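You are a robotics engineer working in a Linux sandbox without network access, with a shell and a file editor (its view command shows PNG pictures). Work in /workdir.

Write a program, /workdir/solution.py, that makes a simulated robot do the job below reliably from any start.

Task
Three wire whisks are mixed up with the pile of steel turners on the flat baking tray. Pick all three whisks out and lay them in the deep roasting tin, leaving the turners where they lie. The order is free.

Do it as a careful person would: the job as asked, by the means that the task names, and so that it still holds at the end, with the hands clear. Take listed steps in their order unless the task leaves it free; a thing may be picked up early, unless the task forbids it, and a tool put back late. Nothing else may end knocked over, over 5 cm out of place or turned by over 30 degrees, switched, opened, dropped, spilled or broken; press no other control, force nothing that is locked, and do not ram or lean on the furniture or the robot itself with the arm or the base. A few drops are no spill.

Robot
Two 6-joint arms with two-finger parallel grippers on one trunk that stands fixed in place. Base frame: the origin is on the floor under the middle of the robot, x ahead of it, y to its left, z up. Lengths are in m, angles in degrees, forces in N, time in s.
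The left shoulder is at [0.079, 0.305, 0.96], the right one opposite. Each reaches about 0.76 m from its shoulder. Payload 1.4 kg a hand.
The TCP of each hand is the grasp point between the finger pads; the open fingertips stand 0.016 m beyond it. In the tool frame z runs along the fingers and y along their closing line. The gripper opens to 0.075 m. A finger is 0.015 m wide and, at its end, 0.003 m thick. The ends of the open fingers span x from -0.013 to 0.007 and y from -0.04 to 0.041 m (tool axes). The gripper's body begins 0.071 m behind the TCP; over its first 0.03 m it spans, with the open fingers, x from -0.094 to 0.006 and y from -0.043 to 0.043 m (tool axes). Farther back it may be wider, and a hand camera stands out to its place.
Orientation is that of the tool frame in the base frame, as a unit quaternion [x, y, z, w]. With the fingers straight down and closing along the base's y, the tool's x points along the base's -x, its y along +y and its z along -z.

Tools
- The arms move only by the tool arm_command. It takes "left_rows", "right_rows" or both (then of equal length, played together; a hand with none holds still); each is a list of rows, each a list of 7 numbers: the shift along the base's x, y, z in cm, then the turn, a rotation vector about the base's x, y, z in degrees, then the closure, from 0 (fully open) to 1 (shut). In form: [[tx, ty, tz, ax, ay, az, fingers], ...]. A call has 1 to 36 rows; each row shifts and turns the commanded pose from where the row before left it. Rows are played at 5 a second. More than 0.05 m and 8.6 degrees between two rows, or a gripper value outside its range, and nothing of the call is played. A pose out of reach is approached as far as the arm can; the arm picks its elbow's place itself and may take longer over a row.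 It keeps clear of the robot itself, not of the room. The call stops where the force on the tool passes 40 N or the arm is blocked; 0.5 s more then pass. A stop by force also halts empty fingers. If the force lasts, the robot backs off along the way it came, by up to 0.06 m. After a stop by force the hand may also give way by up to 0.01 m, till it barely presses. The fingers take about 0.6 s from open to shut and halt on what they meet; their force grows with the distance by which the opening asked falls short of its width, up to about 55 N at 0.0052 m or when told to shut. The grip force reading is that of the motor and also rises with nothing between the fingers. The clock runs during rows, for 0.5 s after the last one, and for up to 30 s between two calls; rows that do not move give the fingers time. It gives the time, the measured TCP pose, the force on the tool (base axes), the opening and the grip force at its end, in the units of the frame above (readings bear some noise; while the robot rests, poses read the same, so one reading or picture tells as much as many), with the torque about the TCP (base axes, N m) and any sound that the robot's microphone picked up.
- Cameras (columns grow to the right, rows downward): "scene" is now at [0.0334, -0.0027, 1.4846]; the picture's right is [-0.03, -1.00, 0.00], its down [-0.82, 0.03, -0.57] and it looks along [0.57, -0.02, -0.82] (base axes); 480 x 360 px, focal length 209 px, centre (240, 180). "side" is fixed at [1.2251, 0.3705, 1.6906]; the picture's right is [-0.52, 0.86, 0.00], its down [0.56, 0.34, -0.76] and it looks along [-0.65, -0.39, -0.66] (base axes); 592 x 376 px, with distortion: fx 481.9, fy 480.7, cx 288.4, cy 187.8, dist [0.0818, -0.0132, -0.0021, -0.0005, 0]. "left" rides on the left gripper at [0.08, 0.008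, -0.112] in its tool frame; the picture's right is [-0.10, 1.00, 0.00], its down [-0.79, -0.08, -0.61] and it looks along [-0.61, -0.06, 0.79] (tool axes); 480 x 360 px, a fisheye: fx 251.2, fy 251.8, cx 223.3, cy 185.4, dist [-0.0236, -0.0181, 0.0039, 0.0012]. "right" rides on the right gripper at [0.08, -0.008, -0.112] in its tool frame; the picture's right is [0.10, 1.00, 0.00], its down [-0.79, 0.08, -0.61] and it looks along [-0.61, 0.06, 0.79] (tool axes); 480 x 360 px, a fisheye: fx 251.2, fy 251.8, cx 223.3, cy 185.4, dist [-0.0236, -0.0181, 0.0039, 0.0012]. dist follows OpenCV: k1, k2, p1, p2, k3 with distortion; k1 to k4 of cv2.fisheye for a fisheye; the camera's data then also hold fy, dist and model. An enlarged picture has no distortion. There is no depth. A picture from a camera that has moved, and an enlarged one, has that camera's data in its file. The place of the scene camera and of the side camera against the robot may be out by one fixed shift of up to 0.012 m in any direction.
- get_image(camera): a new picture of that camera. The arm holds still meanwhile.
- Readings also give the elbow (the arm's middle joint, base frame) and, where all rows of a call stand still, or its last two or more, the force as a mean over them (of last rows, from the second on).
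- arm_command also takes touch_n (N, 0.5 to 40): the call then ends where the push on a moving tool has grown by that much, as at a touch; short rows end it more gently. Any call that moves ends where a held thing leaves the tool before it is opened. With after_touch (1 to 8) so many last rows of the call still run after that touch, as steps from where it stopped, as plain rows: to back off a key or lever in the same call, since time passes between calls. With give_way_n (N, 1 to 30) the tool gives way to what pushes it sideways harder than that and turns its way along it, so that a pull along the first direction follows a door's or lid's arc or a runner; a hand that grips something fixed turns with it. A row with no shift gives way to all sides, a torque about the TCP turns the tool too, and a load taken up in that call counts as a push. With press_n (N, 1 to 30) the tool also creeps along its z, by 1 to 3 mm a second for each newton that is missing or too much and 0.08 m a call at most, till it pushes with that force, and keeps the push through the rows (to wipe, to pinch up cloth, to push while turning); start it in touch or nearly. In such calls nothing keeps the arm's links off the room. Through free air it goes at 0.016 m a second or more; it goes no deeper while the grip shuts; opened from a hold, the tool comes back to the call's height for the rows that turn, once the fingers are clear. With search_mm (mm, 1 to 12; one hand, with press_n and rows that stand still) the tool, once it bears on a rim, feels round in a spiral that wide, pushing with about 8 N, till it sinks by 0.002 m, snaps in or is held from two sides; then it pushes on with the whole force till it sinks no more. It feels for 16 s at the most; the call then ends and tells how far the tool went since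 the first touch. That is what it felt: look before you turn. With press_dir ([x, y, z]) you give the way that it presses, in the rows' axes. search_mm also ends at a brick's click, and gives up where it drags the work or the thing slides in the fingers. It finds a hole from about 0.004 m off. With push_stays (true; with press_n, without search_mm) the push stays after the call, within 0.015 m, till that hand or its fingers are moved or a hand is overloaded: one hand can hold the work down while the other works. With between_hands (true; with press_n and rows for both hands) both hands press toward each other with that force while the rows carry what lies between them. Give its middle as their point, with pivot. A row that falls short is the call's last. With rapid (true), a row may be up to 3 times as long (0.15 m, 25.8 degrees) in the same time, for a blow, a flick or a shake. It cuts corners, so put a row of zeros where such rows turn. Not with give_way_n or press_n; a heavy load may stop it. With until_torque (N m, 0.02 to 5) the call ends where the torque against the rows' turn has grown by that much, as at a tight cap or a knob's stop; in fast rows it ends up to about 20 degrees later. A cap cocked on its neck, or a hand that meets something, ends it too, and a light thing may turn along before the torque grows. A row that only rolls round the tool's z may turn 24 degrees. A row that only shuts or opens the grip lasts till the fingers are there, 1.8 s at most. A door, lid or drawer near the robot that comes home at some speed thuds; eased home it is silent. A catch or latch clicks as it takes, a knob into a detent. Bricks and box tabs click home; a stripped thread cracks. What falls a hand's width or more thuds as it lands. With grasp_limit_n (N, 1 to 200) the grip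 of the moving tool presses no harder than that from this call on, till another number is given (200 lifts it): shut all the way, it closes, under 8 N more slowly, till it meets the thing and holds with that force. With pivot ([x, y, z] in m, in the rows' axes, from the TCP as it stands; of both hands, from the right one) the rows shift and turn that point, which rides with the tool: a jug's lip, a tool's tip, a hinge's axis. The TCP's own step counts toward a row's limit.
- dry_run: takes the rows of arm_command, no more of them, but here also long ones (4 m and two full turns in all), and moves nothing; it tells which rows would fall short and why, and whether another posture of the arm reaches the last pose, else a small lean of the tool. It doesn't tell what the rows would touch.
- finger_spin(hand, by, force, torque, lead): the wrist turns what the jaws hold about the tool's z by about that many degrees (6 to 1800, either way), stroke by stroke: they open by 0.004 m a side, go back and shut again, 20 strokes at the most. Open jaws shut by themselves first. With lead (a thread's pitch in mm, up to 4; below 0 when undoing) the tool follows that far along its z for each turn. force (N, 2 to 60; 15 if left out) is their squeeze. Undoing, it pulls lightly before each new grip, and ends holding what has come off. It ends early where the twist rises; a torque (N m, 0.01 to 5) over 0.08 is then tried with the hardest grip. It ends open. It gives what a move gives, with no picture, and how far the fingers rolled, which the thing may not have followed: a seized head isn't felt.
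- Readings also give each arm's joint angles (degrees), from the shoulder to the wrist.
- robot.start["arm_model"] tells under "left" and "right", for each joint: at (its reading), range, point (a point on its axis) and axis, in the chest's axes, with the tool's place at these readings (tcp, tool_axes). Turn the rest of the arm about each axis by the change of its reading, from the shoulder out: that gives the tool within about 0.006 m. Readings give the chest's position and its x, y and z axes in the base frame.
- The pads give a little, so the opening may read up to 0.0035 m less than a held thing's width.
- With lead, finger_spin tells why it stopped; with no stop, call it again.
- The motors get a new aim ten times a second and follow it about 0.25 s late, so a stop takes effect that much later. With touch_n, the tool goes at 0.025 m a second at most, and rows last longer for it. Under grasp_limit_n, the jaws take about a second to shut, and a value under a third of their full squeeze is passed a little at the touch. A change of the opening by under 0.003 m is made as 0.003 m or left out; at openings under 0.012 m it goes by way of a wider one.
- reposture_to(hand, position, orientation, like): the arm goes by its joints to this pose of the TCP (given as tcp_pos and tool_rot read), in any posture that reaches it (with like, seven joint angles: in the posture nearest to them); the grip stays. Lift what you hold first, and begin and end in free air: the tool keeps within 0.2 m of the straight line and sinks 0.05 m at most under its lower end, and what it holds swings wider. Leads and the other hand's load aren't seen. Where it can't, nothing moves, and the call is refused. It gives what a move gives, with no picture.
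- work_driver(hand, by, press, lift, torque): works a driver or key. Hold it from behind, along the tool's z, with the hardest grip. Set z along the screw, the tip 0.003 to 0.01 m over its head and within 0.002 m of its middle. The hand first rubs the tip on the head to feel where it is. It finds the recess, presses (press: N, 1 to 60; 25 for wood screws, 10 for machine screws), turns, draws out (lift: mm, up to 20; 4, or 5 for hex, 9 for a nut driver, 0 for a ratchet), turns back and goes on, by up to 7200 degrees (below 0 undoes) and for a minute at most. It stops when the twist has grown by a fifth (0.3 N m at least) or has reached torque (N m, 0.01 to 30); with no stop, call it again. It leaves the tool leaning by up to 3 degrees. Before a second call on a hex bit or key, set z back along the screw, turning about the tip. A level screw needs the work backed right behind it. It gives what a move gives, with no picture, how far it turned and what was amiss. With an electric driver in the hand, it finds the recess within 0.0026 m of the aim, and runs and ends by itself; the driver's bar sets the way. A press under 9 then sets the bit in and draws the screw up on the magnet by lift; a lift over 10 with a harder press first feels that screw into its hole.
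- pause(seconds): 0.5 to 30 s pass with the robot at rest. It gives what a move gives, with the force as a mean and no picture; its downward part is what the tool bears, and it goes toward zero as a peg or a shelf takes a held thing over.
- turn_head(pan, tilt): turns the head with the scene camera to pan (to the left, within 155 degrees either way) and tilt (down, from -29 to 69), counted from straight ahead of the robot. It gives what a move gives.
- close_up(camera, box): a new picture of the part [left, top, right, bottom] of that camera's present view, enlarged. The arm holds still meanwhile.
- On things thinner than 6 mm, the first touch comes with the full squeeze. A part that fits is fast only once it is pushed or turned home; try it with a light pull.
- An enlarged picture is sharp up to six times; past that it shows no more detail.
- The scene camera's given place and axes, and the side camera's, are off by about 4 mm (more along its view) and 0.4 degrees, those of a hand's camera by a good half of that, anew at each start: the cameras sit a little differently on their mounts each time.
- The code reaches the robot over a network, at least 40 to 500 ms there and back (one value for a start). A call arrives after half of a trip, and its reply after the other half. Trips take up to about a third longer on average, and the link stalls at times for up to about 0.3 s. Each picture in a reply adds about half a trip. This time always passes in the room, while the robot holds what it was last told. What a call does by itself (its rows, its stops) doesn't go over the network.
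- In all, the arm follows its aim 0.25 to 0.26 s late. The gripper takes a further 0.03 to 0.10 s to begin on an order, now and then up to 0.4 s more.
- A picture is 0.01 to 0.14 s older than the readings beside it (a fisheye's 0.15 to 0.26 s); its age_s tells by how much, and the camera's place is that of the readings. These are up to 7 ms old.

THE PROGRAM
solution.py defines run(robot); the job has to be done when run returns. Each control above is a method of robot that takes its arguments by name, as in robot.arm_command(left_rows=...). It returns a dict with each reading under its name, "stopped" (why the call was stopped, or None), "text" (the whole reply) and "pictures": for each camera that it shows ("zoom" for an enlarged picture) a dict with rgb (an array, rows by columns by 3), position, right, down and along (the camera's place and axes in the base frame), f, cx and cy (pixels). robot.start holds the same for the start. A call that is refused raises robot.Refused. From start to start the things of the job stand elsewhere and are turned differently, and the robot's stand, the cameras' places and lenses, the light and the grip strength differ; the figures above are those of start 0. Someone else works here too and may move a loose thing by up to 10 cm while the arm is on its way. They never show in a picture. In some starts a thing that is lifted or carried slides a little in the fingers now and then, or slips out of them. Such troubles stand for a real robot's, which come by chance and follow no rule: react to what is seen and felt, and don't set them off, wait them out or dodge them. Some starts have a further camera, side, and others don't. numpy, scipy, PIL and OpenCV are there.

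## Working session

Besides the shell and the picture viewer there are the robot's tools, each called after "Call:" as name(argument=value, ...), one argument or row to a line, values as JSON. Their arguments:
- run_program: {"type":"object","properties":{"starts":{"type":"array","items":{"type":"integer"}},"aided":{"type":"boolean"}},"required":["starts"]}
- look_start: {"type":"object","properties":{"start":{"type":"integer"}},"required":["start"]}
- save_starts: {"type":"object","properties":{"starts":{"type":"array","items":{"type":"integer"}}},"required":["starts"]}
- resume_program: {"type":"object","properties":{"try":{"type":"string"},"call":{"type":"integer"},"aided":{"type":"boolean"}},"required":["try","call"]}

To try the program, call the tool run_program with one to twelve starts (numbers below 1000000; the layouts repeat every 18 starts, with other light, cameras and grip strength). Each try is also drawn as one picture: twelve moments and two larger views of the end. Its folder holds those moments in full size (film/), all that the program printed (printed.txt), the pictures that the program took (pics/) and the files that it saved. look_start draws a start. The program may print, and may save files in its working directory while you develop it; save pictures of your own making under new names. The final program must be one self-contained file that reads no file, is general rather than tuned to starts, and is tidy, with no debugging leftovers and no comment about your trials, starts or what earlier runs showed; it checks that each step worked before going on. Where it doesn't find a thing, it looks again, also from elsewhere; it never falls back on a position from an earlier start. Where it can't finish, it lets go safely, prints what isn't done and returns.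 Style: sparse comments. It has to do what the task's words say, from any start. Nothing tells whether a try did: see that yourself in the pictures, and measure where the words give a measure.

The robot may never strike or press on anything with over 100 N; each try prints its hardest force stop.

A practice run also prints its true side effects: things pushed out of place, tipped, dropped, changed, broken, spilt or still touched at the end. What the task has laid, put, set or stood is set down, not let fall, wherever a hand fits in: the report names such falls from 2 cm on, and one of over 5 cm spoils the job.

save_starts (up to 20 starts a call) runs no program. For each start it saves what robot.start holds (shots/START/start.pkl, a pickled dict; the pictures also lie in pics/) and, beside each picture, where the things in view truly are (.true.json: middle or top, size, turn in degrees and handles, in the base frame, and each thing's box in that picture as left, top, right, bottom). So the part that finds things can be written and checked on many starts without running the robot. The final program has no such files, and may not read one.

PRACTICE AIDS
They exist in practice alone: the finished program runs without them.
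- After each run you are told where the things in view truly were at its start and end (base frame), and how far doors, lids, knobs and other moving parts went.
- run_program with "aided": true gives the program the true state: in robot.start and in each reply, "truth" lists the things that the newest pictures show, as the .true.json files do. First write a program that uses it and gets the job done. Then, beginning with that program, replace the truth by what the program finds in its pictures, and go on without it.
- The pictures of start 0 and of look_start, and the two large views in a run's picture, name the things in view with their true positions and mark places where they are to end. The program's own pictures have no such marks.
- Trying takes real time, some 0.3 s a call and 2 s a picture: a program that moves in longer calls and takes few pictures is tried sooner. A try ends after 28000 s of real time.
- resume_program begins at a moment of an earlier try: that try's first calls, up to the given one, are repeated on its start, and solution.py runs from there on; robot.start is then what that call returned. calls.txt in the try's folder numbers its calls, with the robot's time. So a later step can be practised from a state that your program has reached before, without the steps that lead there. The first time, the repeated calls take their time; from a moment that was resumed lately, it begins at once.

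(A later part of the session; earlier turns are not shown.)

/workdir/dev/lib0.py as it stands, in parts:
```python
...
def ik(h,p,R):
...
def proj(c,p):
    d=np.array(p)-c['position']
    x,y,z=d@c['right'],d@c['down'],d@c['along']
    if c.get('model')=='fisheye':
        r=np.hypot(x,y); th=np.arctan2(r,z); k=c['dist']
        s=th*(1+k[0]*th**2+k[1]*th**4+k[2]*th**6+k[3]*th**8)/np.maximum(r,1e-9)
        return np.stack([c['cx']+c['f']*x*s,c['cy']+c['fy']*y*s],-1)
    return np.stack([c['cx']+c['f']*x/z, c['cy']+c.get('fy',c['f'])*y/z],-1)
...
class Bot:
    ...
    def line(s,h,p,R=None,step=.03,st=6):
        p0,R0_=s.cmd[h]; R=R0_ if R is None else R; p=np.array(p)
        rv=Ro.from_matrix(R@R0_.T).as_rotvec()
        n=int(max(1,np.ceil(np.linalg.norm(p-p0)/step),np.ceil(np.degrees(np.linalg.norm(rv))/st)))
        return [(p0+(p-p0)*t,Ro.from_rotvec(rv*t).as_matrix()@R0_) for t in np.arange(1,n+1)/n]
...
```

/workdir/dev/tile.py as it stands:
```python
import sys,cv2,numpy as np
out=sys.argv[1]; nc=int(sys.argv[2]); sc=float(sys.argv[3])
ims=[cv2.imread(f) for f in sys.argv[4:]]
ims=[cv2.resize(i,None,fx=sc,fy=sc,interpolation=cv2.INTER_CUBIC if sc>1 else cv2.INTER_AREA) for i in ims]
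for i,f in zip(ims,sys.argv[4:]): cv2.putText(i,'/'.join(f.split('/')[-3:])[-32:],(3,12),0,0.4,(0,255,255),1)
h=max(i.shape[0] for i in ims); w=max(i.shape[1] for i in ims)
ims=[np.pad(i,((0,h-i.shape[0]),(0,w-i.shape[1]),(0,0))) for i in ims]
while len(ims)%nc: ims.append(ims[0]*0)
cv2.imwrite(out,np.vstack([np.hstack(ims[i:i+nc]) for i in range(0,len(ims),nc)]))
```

Call:
run_program(
  starts=[0],
  aided=true,
)

```text
start 0: the program ran to its end; ended at 54 s after 44 calls; force stops 0; side effects: none; picture: runs/003_start0/film.png
truly, at the start (base frame, m): whisk middle [0.591, 0.277, 0.895], turned -87.0 degrees; sheet top [0.632, -0.172, 0.864], turned -148.0 degrees; whisk middle [0.499, 0.27, 0.9], turned -90.0 degrees; whisk middle [0.394, 0.278, 0.896], turned -86.0 degrees; turner middle [0.505, 0.278, 0.87], turned -180.0 degrees; turner middle [0.505, 0.368, 0.87], turned 0.0 degrees; baking tray middle [0.515, 0.279, 0.87], turned 0.0 degrees; turner middle [0.505, 0.188, 0.87], turned 0.0 degrees; roasting tin middle [0.632, -0.172, 0.885], turned -148.0 degrees
truly, at the end (base frame, m): whisk middle [0.591, 0.277, 0.895], turned -87.0 degrees; sheet top [0.632, -0.172, 0.864], turned -148.0 degrees; whisk middle [0.496, 0.255, 0.9], turned -90.0 degrees; whisk middle [0.394, 0.278, 0.896], turned -86.0 degrees; turner middle [0.505, 0.368, 0.87], turned 0.0 degrees; baking tray middle [0.515, 0.279, 0.87], turned 0.0 degrees; turner middle [0.505, 0.278, 0.87], turned -180.0 degrees; turner middle [0.505, 0.188, 0.87], turned 0.0 degrees
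mm [-3.1  0.3  2.4] deg [-0.7  0.2  0.1] F [-6.6, 4.8, -3.4] w 0.075 0.1 q [31.2, 32.9, 0.0, 60.9, 35.6, 114.7, -70.2] None []
t 19.1 left cmd [0.6  0.1  1.08] err mm [-2.9  0.4  2.6] deg [-0.6  0.2 -0. ] F [-2.8, 1.8, -1.5] w 0.0245 0.1 q [31.2, 32.9, 0.0, 60.8, 35.6, 114.7, -70.4] None []
front [-34.  21.  90.  -4.  55.  14.]
t 23.8 left cmd [ 0.42 -0.1   1.08] err mm [ 4.8  0.7 -4.8] deg [0.7 0.4 0.8] F [4.9, -3.1, 0.6] w 0.075 0.2 q [33.9, 21.6, 0.0, 89.5, -2.7, 36.0, -14.7] None []
t 25.2 left cmd [ 0.42 -0.1   1.08] err mm [ 4.8  0.7 -4.9] deg [0.7 0.4 0.8] F [4.6, -2.0, 0.4] w 0.075 0.1 q [33.9, 21.6, 0.0, 89.5, -2.7, 36.0, -14.7] None []
t 27.9 left cmd [ 0.42 -0.1   1.08] err mm [ 2.9  0.  -4.2] deg [0.6 0.4 0.1] F [3.2, -1.6, 1.3] w 0.0248 0.1 q [33.9, 21.6, 0.0, 89.6, -2.8, 35.4, -14.8] None []
[-5. 30. 88. 52. -1. 85.] [-5. 24. 73. 72. -1. 85.]
t 32.2 left cmd [0.4796 0.31   0.9905] err mm [-2.1 -3.1  0.2] deg [-0.4  0.  -0.1] F [-4.2, 0.0, -0.7] w 0.0747 0.1 q [5.3, 23.8, 0.0, 73.9, 72.3, 90.5, -84.8] None []
t 33.6 left cmd [0.4883 0.31   0.9412] err mm [-0.  -1.8  5.8] deg [-0.3 -0.6  0.1] F [4.8, -0.8, 2.1] w 0.0747 0.1 q [5.0, 25.7, 0.0, 81.4, 62.5, 90.6, -84.9] None []
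t 35.5 left cmd [0.4796 0.31   0.9905] err mm [-1.3 -1.3 -7.5] deg [-0.2  1.1 -0. ] F [0.0, 0.0, -1.7] w 0.0747 0.0 q [5.0, 25.0, 0.0, 74.0, 72.2, 90.6, -84.9] None []
[  8.  30.  87.  53.   1. -83.] [  8.  25.  73.  73.   1. -82.]
t 41.4 left cmd [0.4796 0.31   0.9905] err mm [ 0.6 -1.8 -1.9] deg [ 0.3  0.1 -0.2] F [3.6, -0.5, 1.8] w 0.0747 0.2 q [-7.4, 24.9, 0.0, 72.9, 72.3, 89.1, 82.4] None []
t 42.8 left cmd [0.4883 0.31   0.9412] err mm [ 0.8 -0.4  7.5] deg [ 0.4 -1.1 -0.1] F [-0.3, 0.3, 2.3] w 0.0747 0.1 q [-7.5, 25.7, 0.0, 81.0, 62.3, 89.1, 82.5] None []
t 44.7 left cmd [0.4796 0.31   0.9905] err mm [-0.4 -1.5 -8.2] deg [ 0.2  0.9 -0.1] F [-1.5, -1.1, -3.2] w 0.0747 0.0 q [-7.5, 25.5, 0.0, 73.4, 72.1, 89.1, 82.5] None []
[-2. 43. 70. 47. -2. 85.] [-3. 33. 65. 62. -2. 85.]
t 50.6 left cmd [0.5542 0.3251 0.981 ] err mm [-1.6  0.5  3.1] deg [-0.6 -0.2  0.4] F [2.0, -0.3, 1.1] w 0.0747 0.0 q [2.6, 32.6, 0.0, 65.0, 62.3, 91.5, -84.1] None []
t 52.0 left cmd [0.5713 0.326  0.934 ] err mm [ 1.  -0.6  7.3] deg [-0.7 -0.8  0.4] F [0.9, -0.2, 2.8] w 0.0747 0.0 q [2.5, 36.7, 0.0, 68.2, 54.3, 91.5, -84.2] None []
t 53.9 left cmd [0.5542 0.3251 0.981 ] err mm [ 0.1 -0.  -8.9] deg [-0.5  0.8  0.4] F [0.2, 0.5, -1.6] w 0.0747 0.0 q [2.7, 33.9, 0.0, 65.2, 61.9, 91.5, -84.2] None []
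```

```bash
cd /workdir && head -14 runs/003_start0/printed.txt; ls runs/003_start0 runs/003_start0/pics | tr '\n' ' '; python3 dev/tile.py dev/t.png 3 1.1 $(ls runs/003_start0/pics/*.png | tail -n +5 | head -13)
```

```text
t 1.4 left cmd [0.294  0.3767 1.    ] err mm [-0.4 -0.6 -4. ] deg [-0.2  0.7  0.1] F [-2.7, -1.3, -3.2] w 0.075 0.0 q [-15.4, 3.7, 0.0, 97.2, 79.4, 89.8, -15.8] None []
t 1.4 right cmd [ 0.3072 -0.2977  1.    ] err mm [-1.1  0.8 -3.9] deg [-0.1  0.7  0.1] F [-1.6, -0.8, -4.5] w 0.075 0.1 q [0.5, 4.3, 0.0, 96.5, 79.6, 89.6, -0.3] None []
t 5.0 left cmd [0.087  0.6087 1.0945] err mm [-0.6 -0.8 -5.6] deg [-1.2  0.2 -0.2] F [0.6, 1.2, -0.8] w 0.075 0.1 q [-85.1, -4.6, 0.0, 85.5, 70.2, 89.9, -0.3] None []
t 5.0 right cmd [ 0.087  -0.6087  1.0945] err mm [ 0.3  1.4 -4.7] deg [0.9 0.2 0.3] F [1.3, -2.4, 1.7] w 0.075 0.0 q [-84.8, -4.8, 0.0, 85.7, 70.1, 90.1, -0.2] None []
t 6.1 left cmd [0.087  0.6087 1.0945] err mm [-0.6 -0.7 -5.5] deg [-1.1  0.2 -0.2] F [0.5, 1.0, -1.4] w 0.075 0.1 q [-85.1, -4.6, 0.0, 85.5, 70.2, 89.9, -0.3] None []
t 7.2 left cmd [0.087  0.6087 1.0945] err mm [-0.6 -0.7 -5.4] deg [-1.1  0.2 -0.2] F [-0.1, 0.8, -1.4] w 0.075 0.0 q [-85.1, -4.6, 0.0, 85.5, 70.2, 89.9, -0.3] None []
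side [-31.  34.  61.  35. -25.  71.]
t 14.8 left cmd [0.6  0.1  1.08] err mm [-2.9  1.   1.6] deg [-0.7  0.3  0.2] F [-9.3, 6.5, -4.7] w 0.075 0.1 q [31.1, 32.9, 0.0, 61.0, 35.7, 114.7, -70.2] None []
t 16.3 left cmd [0.6  0.1  1.08] err mm [-3.1  0.3  2.4] deg [-0.7  0.2  0.1] F [-6.6, 4.8, -3.4] w 0.075 0.1 q [31.2, 32.9, 0.0, 60.9, 35.6, 114.7, -70.2] None []
t 19.1 left cmd [0.6  0.1  1.08] err mm [-2.9  0.4  2.6] deg [-0.6  0.2 -0. ] F [-2.8, 1.8, -1.5] w 0.0245 0.1 q [31.2, 32.9, 0.0, 60.8, 35.6, 114.7, -70.4] None []
front [-34.  21.  90.  -4.  55.  14.]
t 23.8 left cmd [ 0.42 -0.1   1.08] err mm [ 4.8  0.7 -4.8] deg [0.7 0.4 0.8] F [4.9, -3.1, 0.6] w 0.075 0.2 q [33.9, 21.6, 0.0, 89.5, -2.7, 36.0, -14.7] None []
t 25.2 left cmd [ 0.42 -0.1   1.08] err mm [ 4.8  0.7 -4.9] deg [0.7 0.4 0.8] F [4.6, -2.0, 0.4] w 0.075 0.1 q [33.9, 21.6, 0.0, 89.5, -2.7, 36.0, -14.7] None []
t 27.9 left cmd [ 0.42 -0.1   1.08] err mm [ 2.9  0.  -4.2] deg [0.6 0.4 0.1] F [3.2, -1.6, 1.3] w 0.0248 0.1 q [33.9, 21.6, 0.0, 89.6, -2.8, 35.4, -14.8] None []
runs/003_start0: calls.txt film film.png log.pkl pics printed.txt solution.py  runs/003_start0/pics: 000_left.json 000_left.png 000_right.json 000_right.png 000_scene.json 000_scene.png 000_side.json 000_side.png 006_scene.json 006_scene.png 010_zoom.json 010_zoom.png 011_zoom.json 011_zoom.png 012_left.json 012_left.png 014_zoom.json 014_zoom.png 015_zoom.json 015_zoom.png 016_left.json 016_left.png 021_zoom.json 021_zoom.png 022_zoom.json 022_zoom.png 023_left.json 023_left.png 025_zoom.json 025_zoom.png 026_zoom.json 026_zoom.png 027_left.json 027_left.png 030_left.json 030_left.png 032_left.json 032_left.png 033_zoom.json 033_zoom.png 034_zoom.json 034_zoom.png 038_left.json 038_left.png 040_left.json 040_left.png 041_zoom.json 041_zoom.png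 042_zoom.json 042_zoom.png 046_left.json 046_left.png 048_left.json 048_left.png 049_zoom.json 049_zoom.png 050_zoom.json 050_zoom.png 
```

View /workdir/dev/t.png

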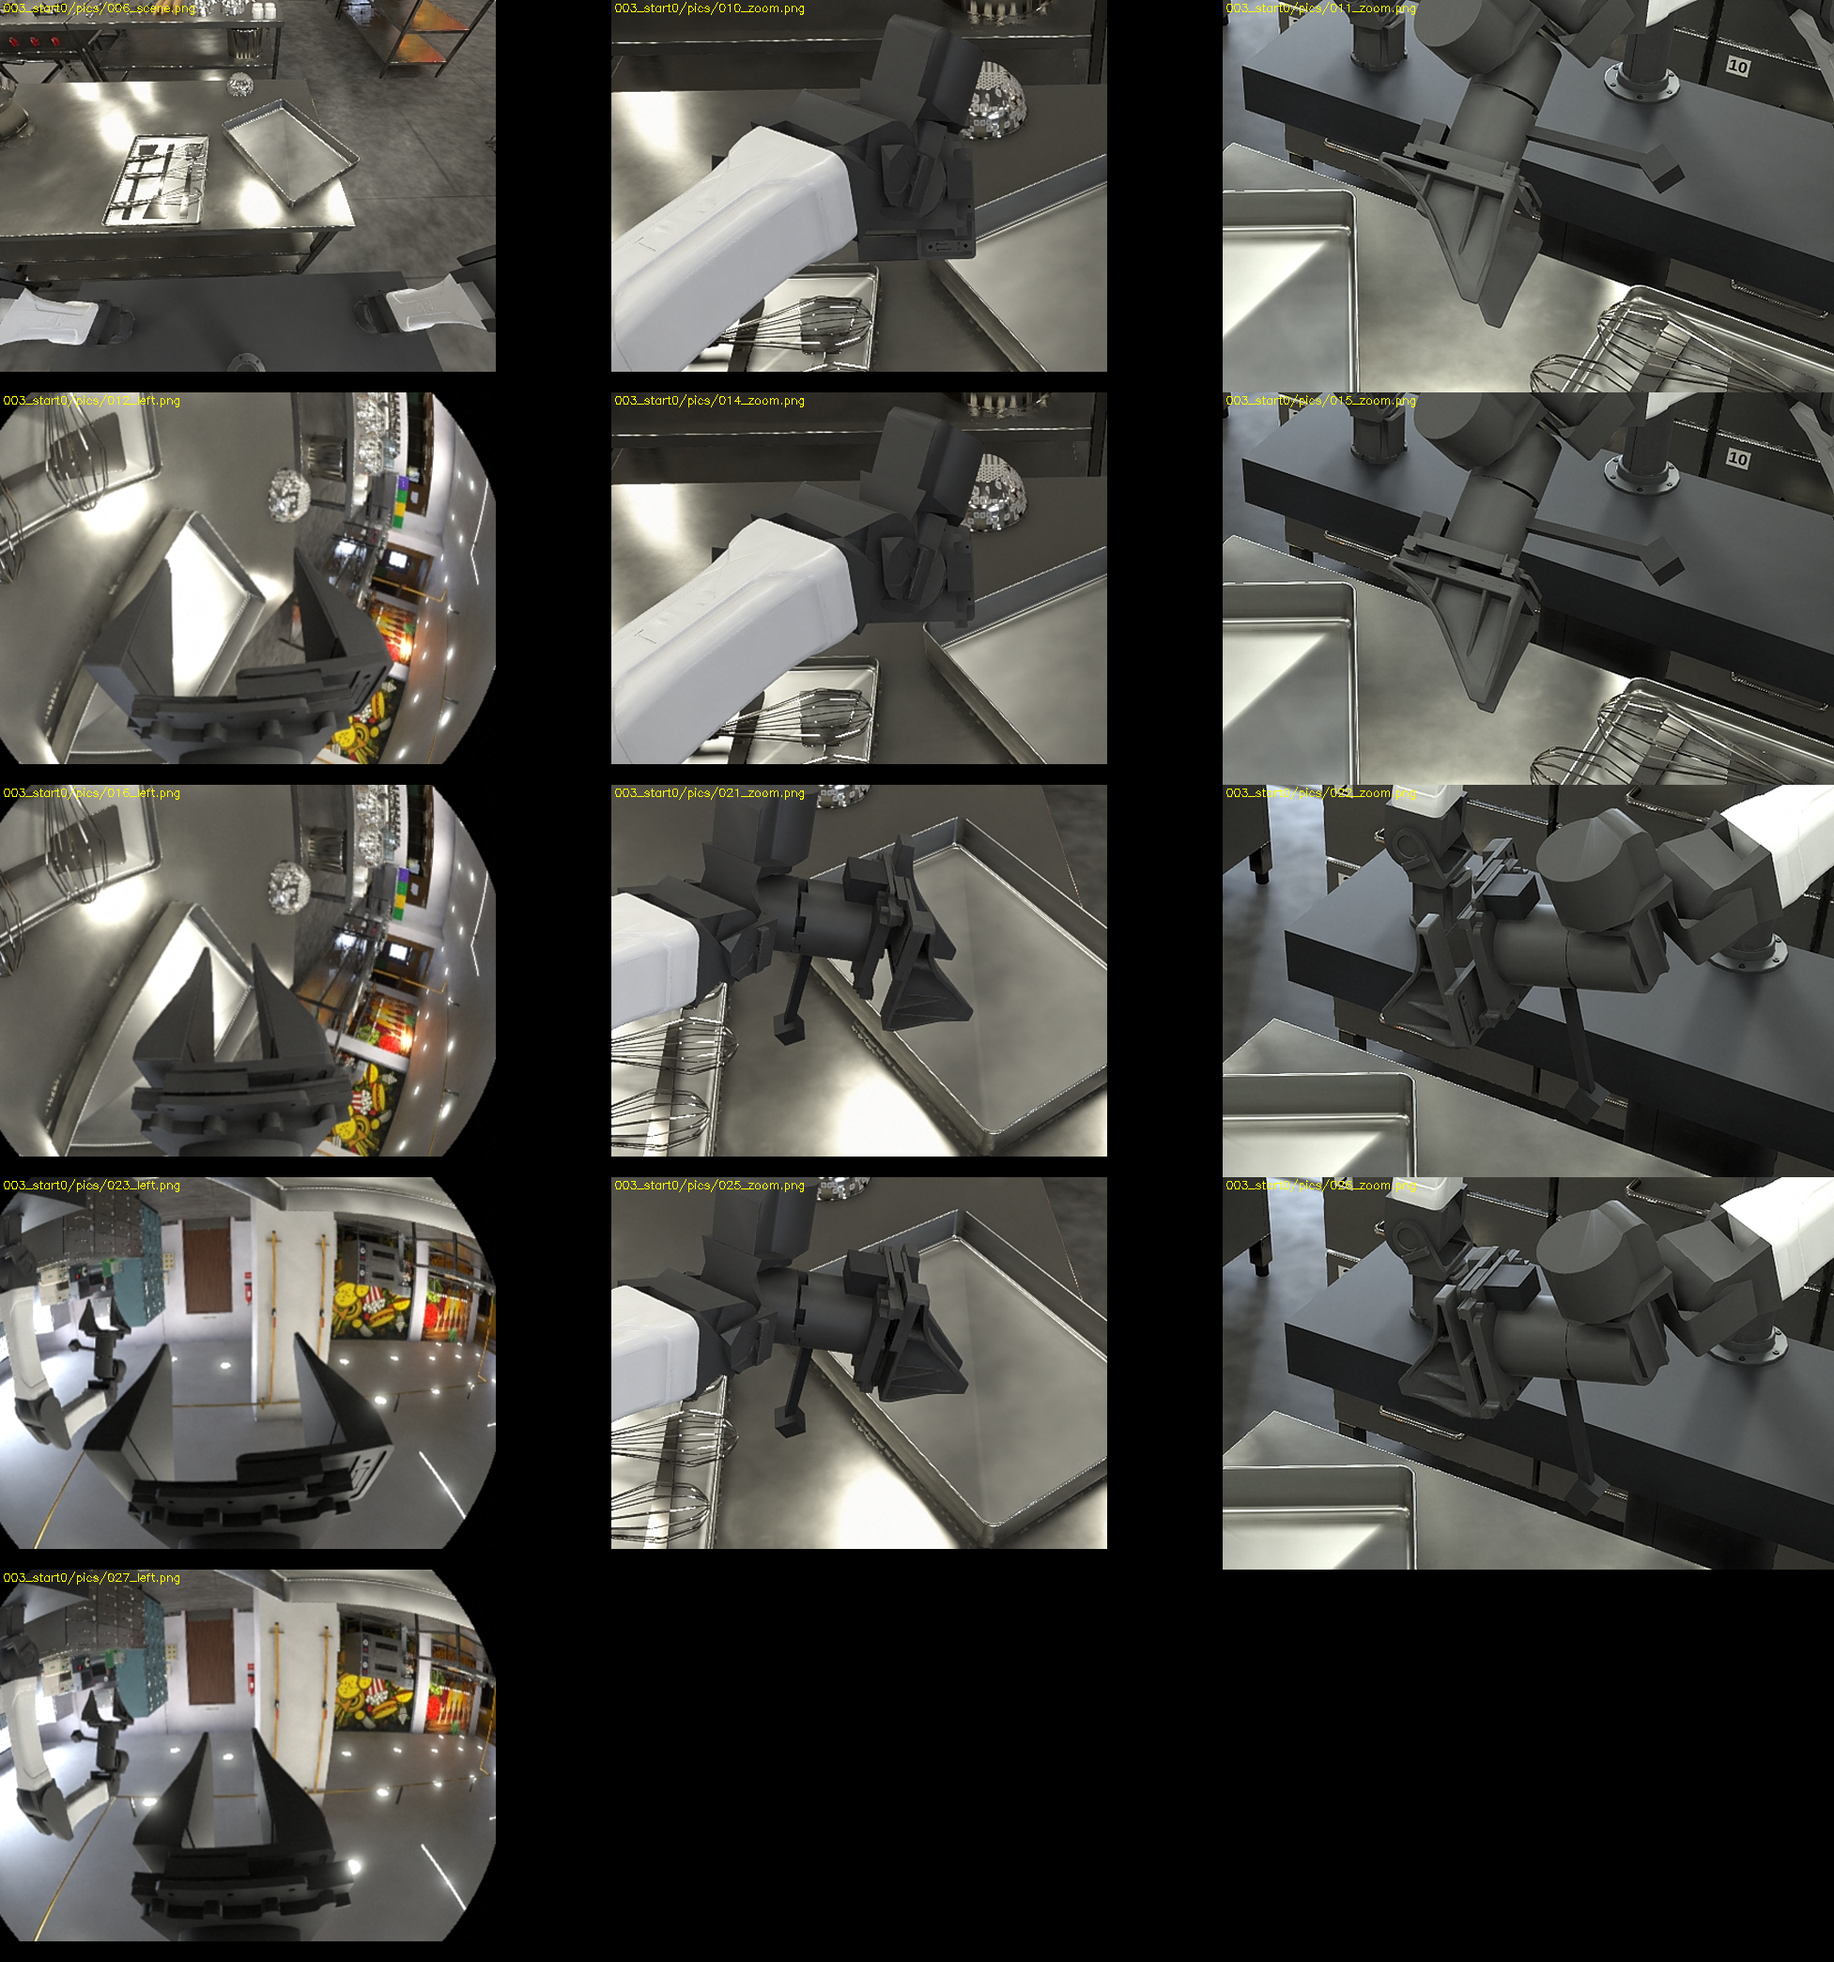

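```bash
cd /workdir && cat > dev/ov1.py <<'E'
exec(open('/workdir/dev/lib0.py').read())
import cv2,sys
L=pickle.load(open(sys.argv[1]+'/log.pkl','rb'))
ims=[]
for e in L:
    if not e['tag'].startswith(sys.argv[2]): continue
    c=e['pic']; S=1.4; im=cv2.resize(c['rgb'][:,:,::-1],None,fx=S,fy=S,interpolation=cv2.INTER_CUBIC)
    def pl(P,col):
        u=((proj(c,np.array(P))+.5)*S-.5)
        cv2.polylines(im,[np.round(u*16).astype(np.int32)],False,col,1,cv2.LINE_AA,4)
    for t in e['truth']:
        if t['name']=='whisk':
            y=np.radians(t['yaw']); a=np.array([np.cos(y),np.sin(y),np.tan(np.radians(t['tilt']))]); a/=np.linalg.norm(a)
            pl(np.array(t['centre'])+np.linspace(-.146,.146,20)[:,None]*a,(0,0,255))
    st=e['state']; p=np.array(st['left_tcp_pos']); R=Ro.from_quat(st['left_tool_rot']).as_matrix(); w=st['left_grip_width']/2
    for sg in(-1,1):
        pl(p+np.array([[-.013,sg*w,.016],[.007,sg*w,.016],[.006,sg*w,-.071],[-.094,sg*w,-.071],[-.013,sg*w,.016]])@R.T,(0,255,0))
    if e['cam']!='left': pl(p+np.array([[-.044,0,0],[-.044,0,-.166],[.08,.008,-.112]])@R.T,(255,255,0))
    ims.append(im)
h=max(i.shape[0] for i in ims); w=max(i.shape[1] for i in ims)
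ims=[np.pad(i,((0,h-i.shape[0]),(0,w-i.shape[1]),(0,0))) for i in ims]
ims=[i[:510,:680] for i in ims]
nc=int(sys.argv[3])
while len(ims)%nc: ims.append(ims[0]*0)
cv2.imwrite('dev/t.png',np.vstack([np.hstack(ims[i:i+nc]) for i in range(0,len(ims),nc)]))
E
python3 dev/ov1.py runs/003_start0 pre 3
```

```text
(no output)
```

View /workdir/dev/t.png

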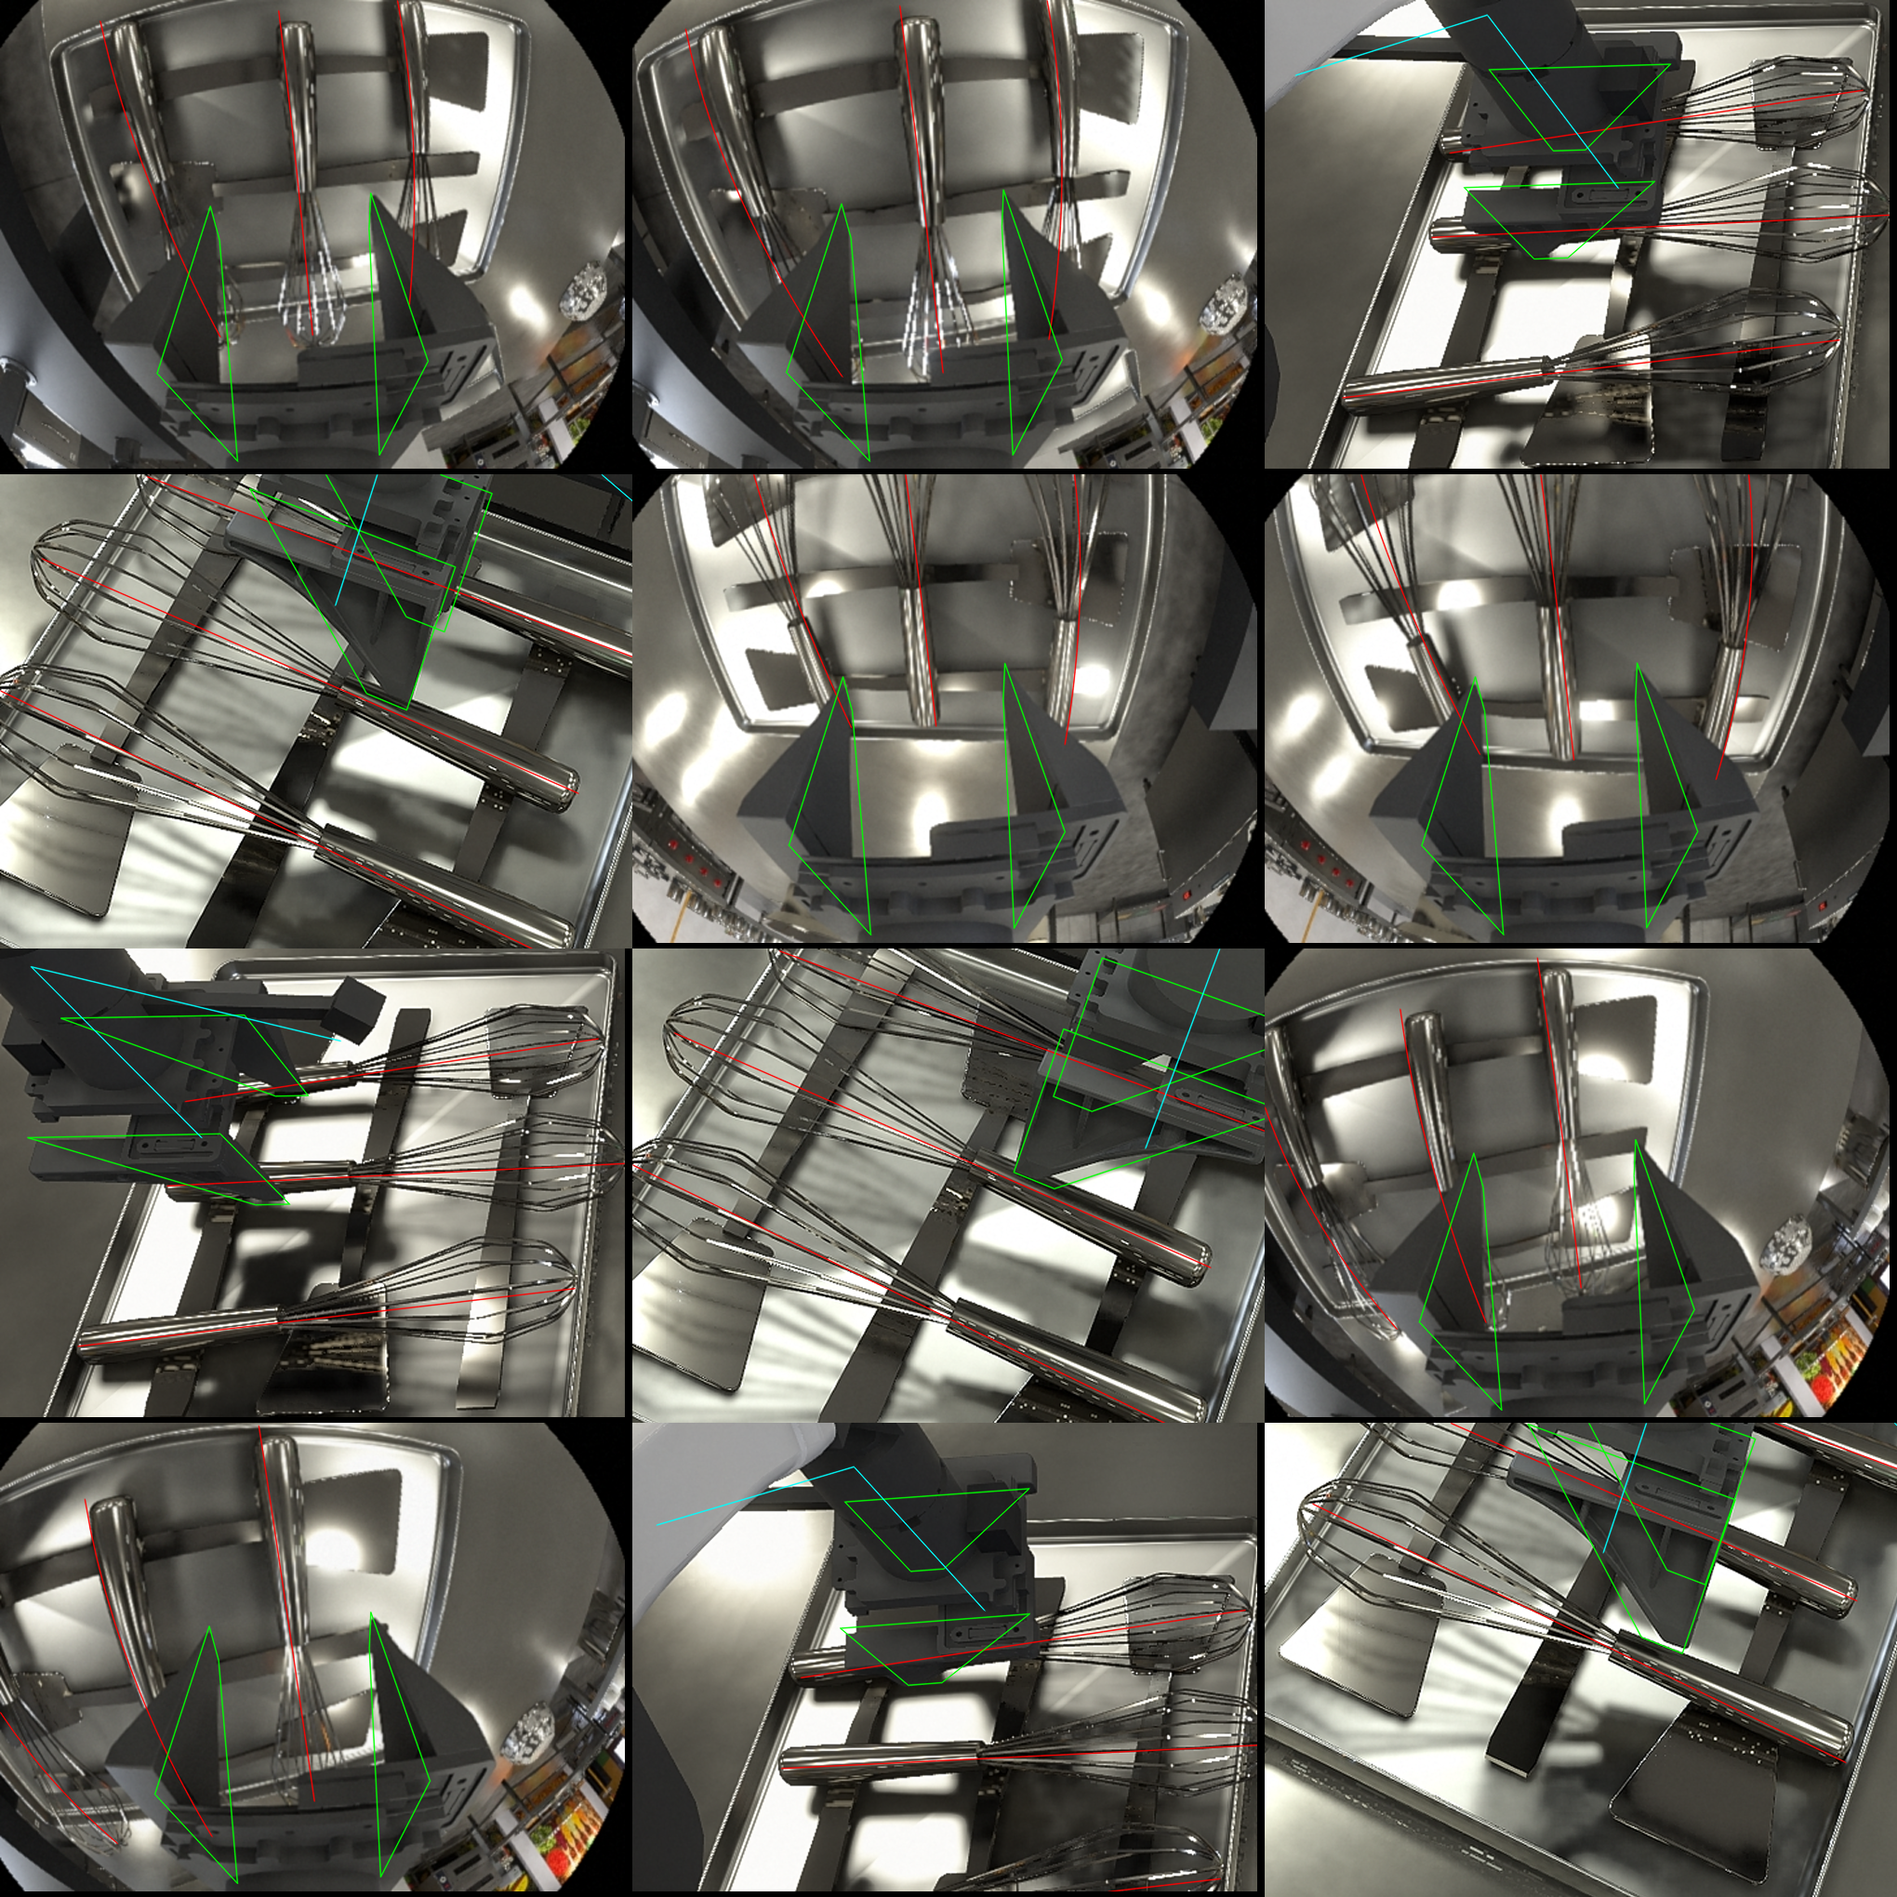

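```bash
cd /workdir && cat > dev/meas.py <<'E'
exec(open('/workdir/dev/lib0.py').read())
import cv2,sys
L=pickle.load(open('runs/003_start0/log.pkl','rb'))
ims=[]
sel=[e for e in L if e['tag']=='pre5' and e['cam']!='left']
for k,wi in ((0,0),(2,0),(1,1),(3,1),(5,1)):
    e=sel[k]; c=e['pic']
    t=sorted([t for t in e['truth'] if t['name']=='whisk'],key=lambda t:t['centre'][0])
    t=[x for x in t if abs(x['centre'][0]-[.394,.498][wi])<.03][0]
    y=np.radians(t['yaw']); a=np.array([np.cos(y),np.sin(y),np.tan(np.radians(t['tilt']))]); a/=np.linalg.norm(a)
    C=np.array(t['centre']); n=np.cross(a,C-c['position']); n/=np.linalg.norm(n)
    S=5000
    s,v=np.meshgrid(np.arange(-.17,.17,1/S),np.arange(-.04,.04,1/S)[:380])
    uv=proj(c,C+s[...,None]*a+v[...,None]*n).astype(np.float32)
    im=cv2.remap(c['rgb'][:,:,::-1],uv[...,0]-.5,uv[...,1]-.5,cv2.INTER_CUBIC)
    for x in np.arange(0,.31,.01):
        u=int((x-.146+.17)*S); cv2.line(im,(u,0),(u,14),(0,255,255),1); cv2.putText(im,'%d'%round(x*100),(u-8,28),0,.45,(0,255,255),1)
    for x in np.arange(-.03,.031,.01):
        u=int((x+.04)*S); 
        for xx in range(0,1700,100): cv2.line(im,(xx,u),(xx+6,u),(0,0,255),1)
    ims.append(im)
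cv2.imwrite('dev/t.png',np.vstack(ims[:4]))
E
python3 dev/meas.py
```

```text
(no output)
```

View /workdir/dev/t.png

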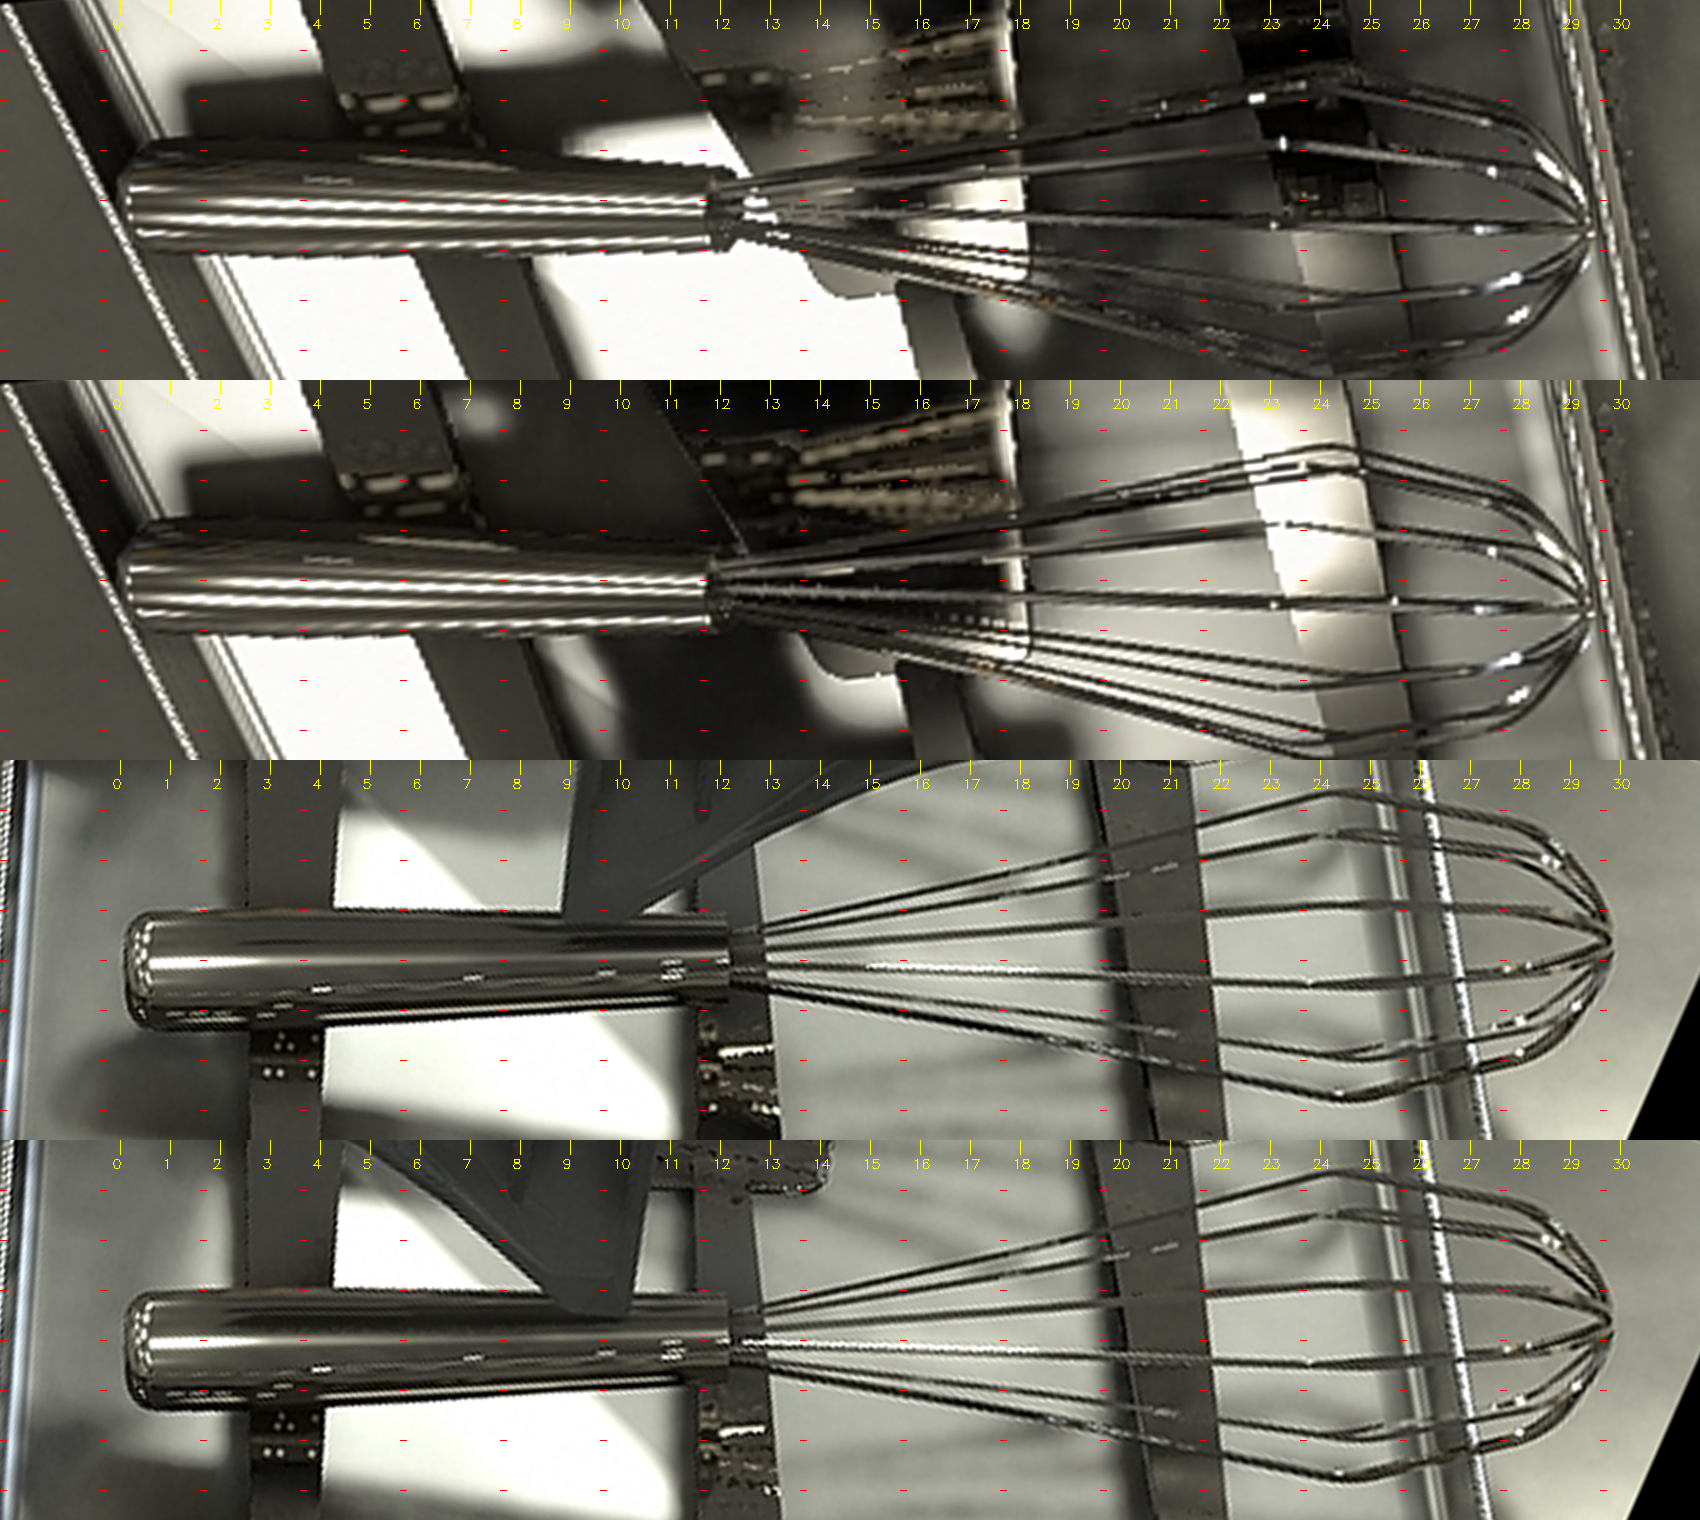

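```bash
cd /workdir && cat > dev/reach.py <<'E'
exec(open('/workdir/dev/lib0.py').read())
import json,os,itertools
def ax(i,a):
    a=np.asarray(a,float);R=np.zeros(a.shape+(3,3));j,k=(i+1)%3,(i+2)%3
    R[...,i,i]=1;R[...,j,j]=R[...,k,k]=np.cos(a);R[...,k,j]=np.sin(a);R[...,j,k]=-np.sin(a);return R
LO=np.radians([-120,-80,34,-83,-80,-113]);HI=np.radians([120,110,165,83,80,113])
def hand_pts(w):
    P=[]
    for sg in(-1,1):
        for z,xs,t in((.016,(-.013,.007),.003),(0,(-.022,.007),.007),(-.02,(-.035,-.014,.007),.011),(-.045,(-.056,-.025,.007),.016),(-.071,(-.094,-.06,-.03,.006),.022)):
            P+=[(x,sg*(w/2+t),z) for x in xs]
        P+=[(x,sg*.052,z) for x in(-.094,-.044,.006) for z in(-.08,-.1)]
        P+=[(.085,sg*.022,-.104),(.104,sg*.022,-.12),(.04,0,-.128)]
    return np.array(P)
def wall(P,c,yaw,sz,top):
    d=P[...,:2]-c[:2];u=abs(d@[np.cos(yaw),np.sin(yaw)])-sz[0]/2;v=abs(d@[-np.sin(yaw),np.cos(yaw)])-sz[1]/2
    sd=np.hypot(np.maximum(u,0),np.maximum(v,0))+np.minimum(np.maximum(u,v),0)
    return np.hypot(sd,np.maximum(P[...,2]-top,0))
def pose(B,yaw,tilt,s,roll,lean,flip):
    W=ax(2,yaw)@ax(1,-tilt)
    R=W@ax(0,roll)@ax(1,-lean)@np.diag([1.,-1,-1])@ax(2,np.where(flip>0,0,np.pi))
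    return B+W[...,0]*np.asarray(s)[...,None],R
def ok(h,p,R):
    q=ik(h,p,R);return ((q>LO)&(q<HI)).all(-1)
for s in sorted(int(s) for s in os.listdir('shots')):
    T=json.load(open(f'shots/{s}/pics/000_scene.true.json'))['things']
    tin=[t for t in T if t['name']=='sheet'][0];c=np.array(tin['top']);ty=np.radians(tin['yaw'])
    out=[]
    for h,ss in(('left',.085),('right',.03)):
      row=[]
      for lane in(-.09,0,.09):
        G=np.array(list(itertools.product([0,np.pi],[-.045,-.02,0,.02,.045],np.radians(range(-60,61,5)),np.radians(range(-30,46,5)),[-1,1])))
        yaw=ty+G[:,0]
        B=c+[0,0,.013]+lane*np.array([-np.sin(ty),np.cos(ty),0])+(G[:,1:2]-.146)*np.stack([np.cos(yaw),np.sin(yaw),0*yaw],-1)
        p,R=pose(B,yaw,0*yaw+.07,ss+0*yaw,G[:,2],G[:,3],G[:,4])
        P=p[:,None]+hand_pts(.04)@R.transpose(0,2,1)
        good=ok(h,p,R)&ok(h,p+[0,0,.11],R)&(wall(P,c,ty,[.44,.32],.91).min(1)>.012)
        tl=np.degrees(np.hypot(G[:,2],G[:,3]))
        if good.any():
            k=np.where(good)[0][tl[good].argmin()];row.append('%3d/%3d/%2d'%(round(np.degrees(G[k,2])),round(np.degrees(G[k,3])),G[k,4]))
        else: row.append('    --    ')
      out.append(h[0]+' '+'  '.join(row))
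    print('%2d'%s,c[:2],'%5d'%tin['yaw'],' | '.join(out))
E
python3 dev/reach.py
```

```text
 0 [ 0.632 -0.172]  -148 l  55/  0/-1  -60/  0/ 1      --     | r   0/  5/-1   -5/  5/-1  -10/ 10/-1
 1 [ 0.542 -0.331]   -45 l     --          --          --     | r   0/  0/-1    0/  0/-1    5/  5/ 1
 2 [ 0.595 -0.157]   -94 l  20/ 25/-1   40/ 20/ 1      --     | r  -5/  0/-1  -15/ 10/ 1  -35/  0/ 1
 3 [ 0.539 -0.267]  -168 l  55/  0/-1  -55/  0/ 1      --     | r   0/  0/-1    0/  0/-1    0/  0/-1
 4 [ 0.691 -0.137]    -7 l     --      -35/ 45/-1      --     | r   5/ 10/-1    5/ 20/-1   20/ 20/-1
 5 [ 0.553 -0.125]   166 l -10/ 20/-1  -10/ 30/-1  -30/ 30/-1 | r   5/ 10/-1    0/  5/-1    0/  0/-1
 7 [0.676 0.116]    13 l -30/ 30/-1  -15/ 25/-1   -5/ 20/-1 | r  10/ 30/-1   15/ 35/-1   35/ 40/-1
 8 [ 0.532 -0.218]   -57 l   0/ 40/-1    0/ 40/-1   20/ 40/-1 | r   0/  0/-1    5/  0/ 1   20/  0/-1
 9 [ 0.689 -0.145]   -34 l     --          --          --     | r  10/  5/-1   25/ 10/-1   40/  5/ 1
10 [0.545 0.02 ]    82 l  35/  0/ 1   15/  5/ 1    5/  0/ 1 | r -25/  0/ 1   -5/ 10/ 1   -5/  0/-1
11 [ 0.554 -0.29 ]   -86 l     --       40/ 45/-1      --     | r   5/  0/-1   15/  0/-1   30/  0/-1
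12 [ 0.571 -0.304]   -16 l     --          --          --     | r   0/  0/-1    0/  0/-1    0/  5/-1
13 [ 0.551 -0.237]  -180 l -10/ 45/-1  -40/ 30/-1      --     | r   0/  0/-1    0/  0/-1    0/  0/-1
14 [ 0.545 -0.151]  -101 l  10/ 10/ 1   30/ 15/ 1   55/  0/ 1 | r   0/  0/-1   -5/  5/ 1  -20/  0/ 1
15 [ 0.557 -0.267]   -74 l   5/ 45/-1   35/ 40/-1      --     | r   5/  0/-1   10/  5/ 1   30/  0/-1
16 [ 0.559 -0.219]     1 l     --      -35/ 35/-1  -20/ 30/-1 | r   0/  0/-1    0/  0/-1    0/  0/-1
17 [ 0.5   -0.233]     2 l -60/  0/ 1  -40/ 20/ 1  -20/ 20/-1 | r   0/  0/-1    0/  0/-1    0/  0/-1
```

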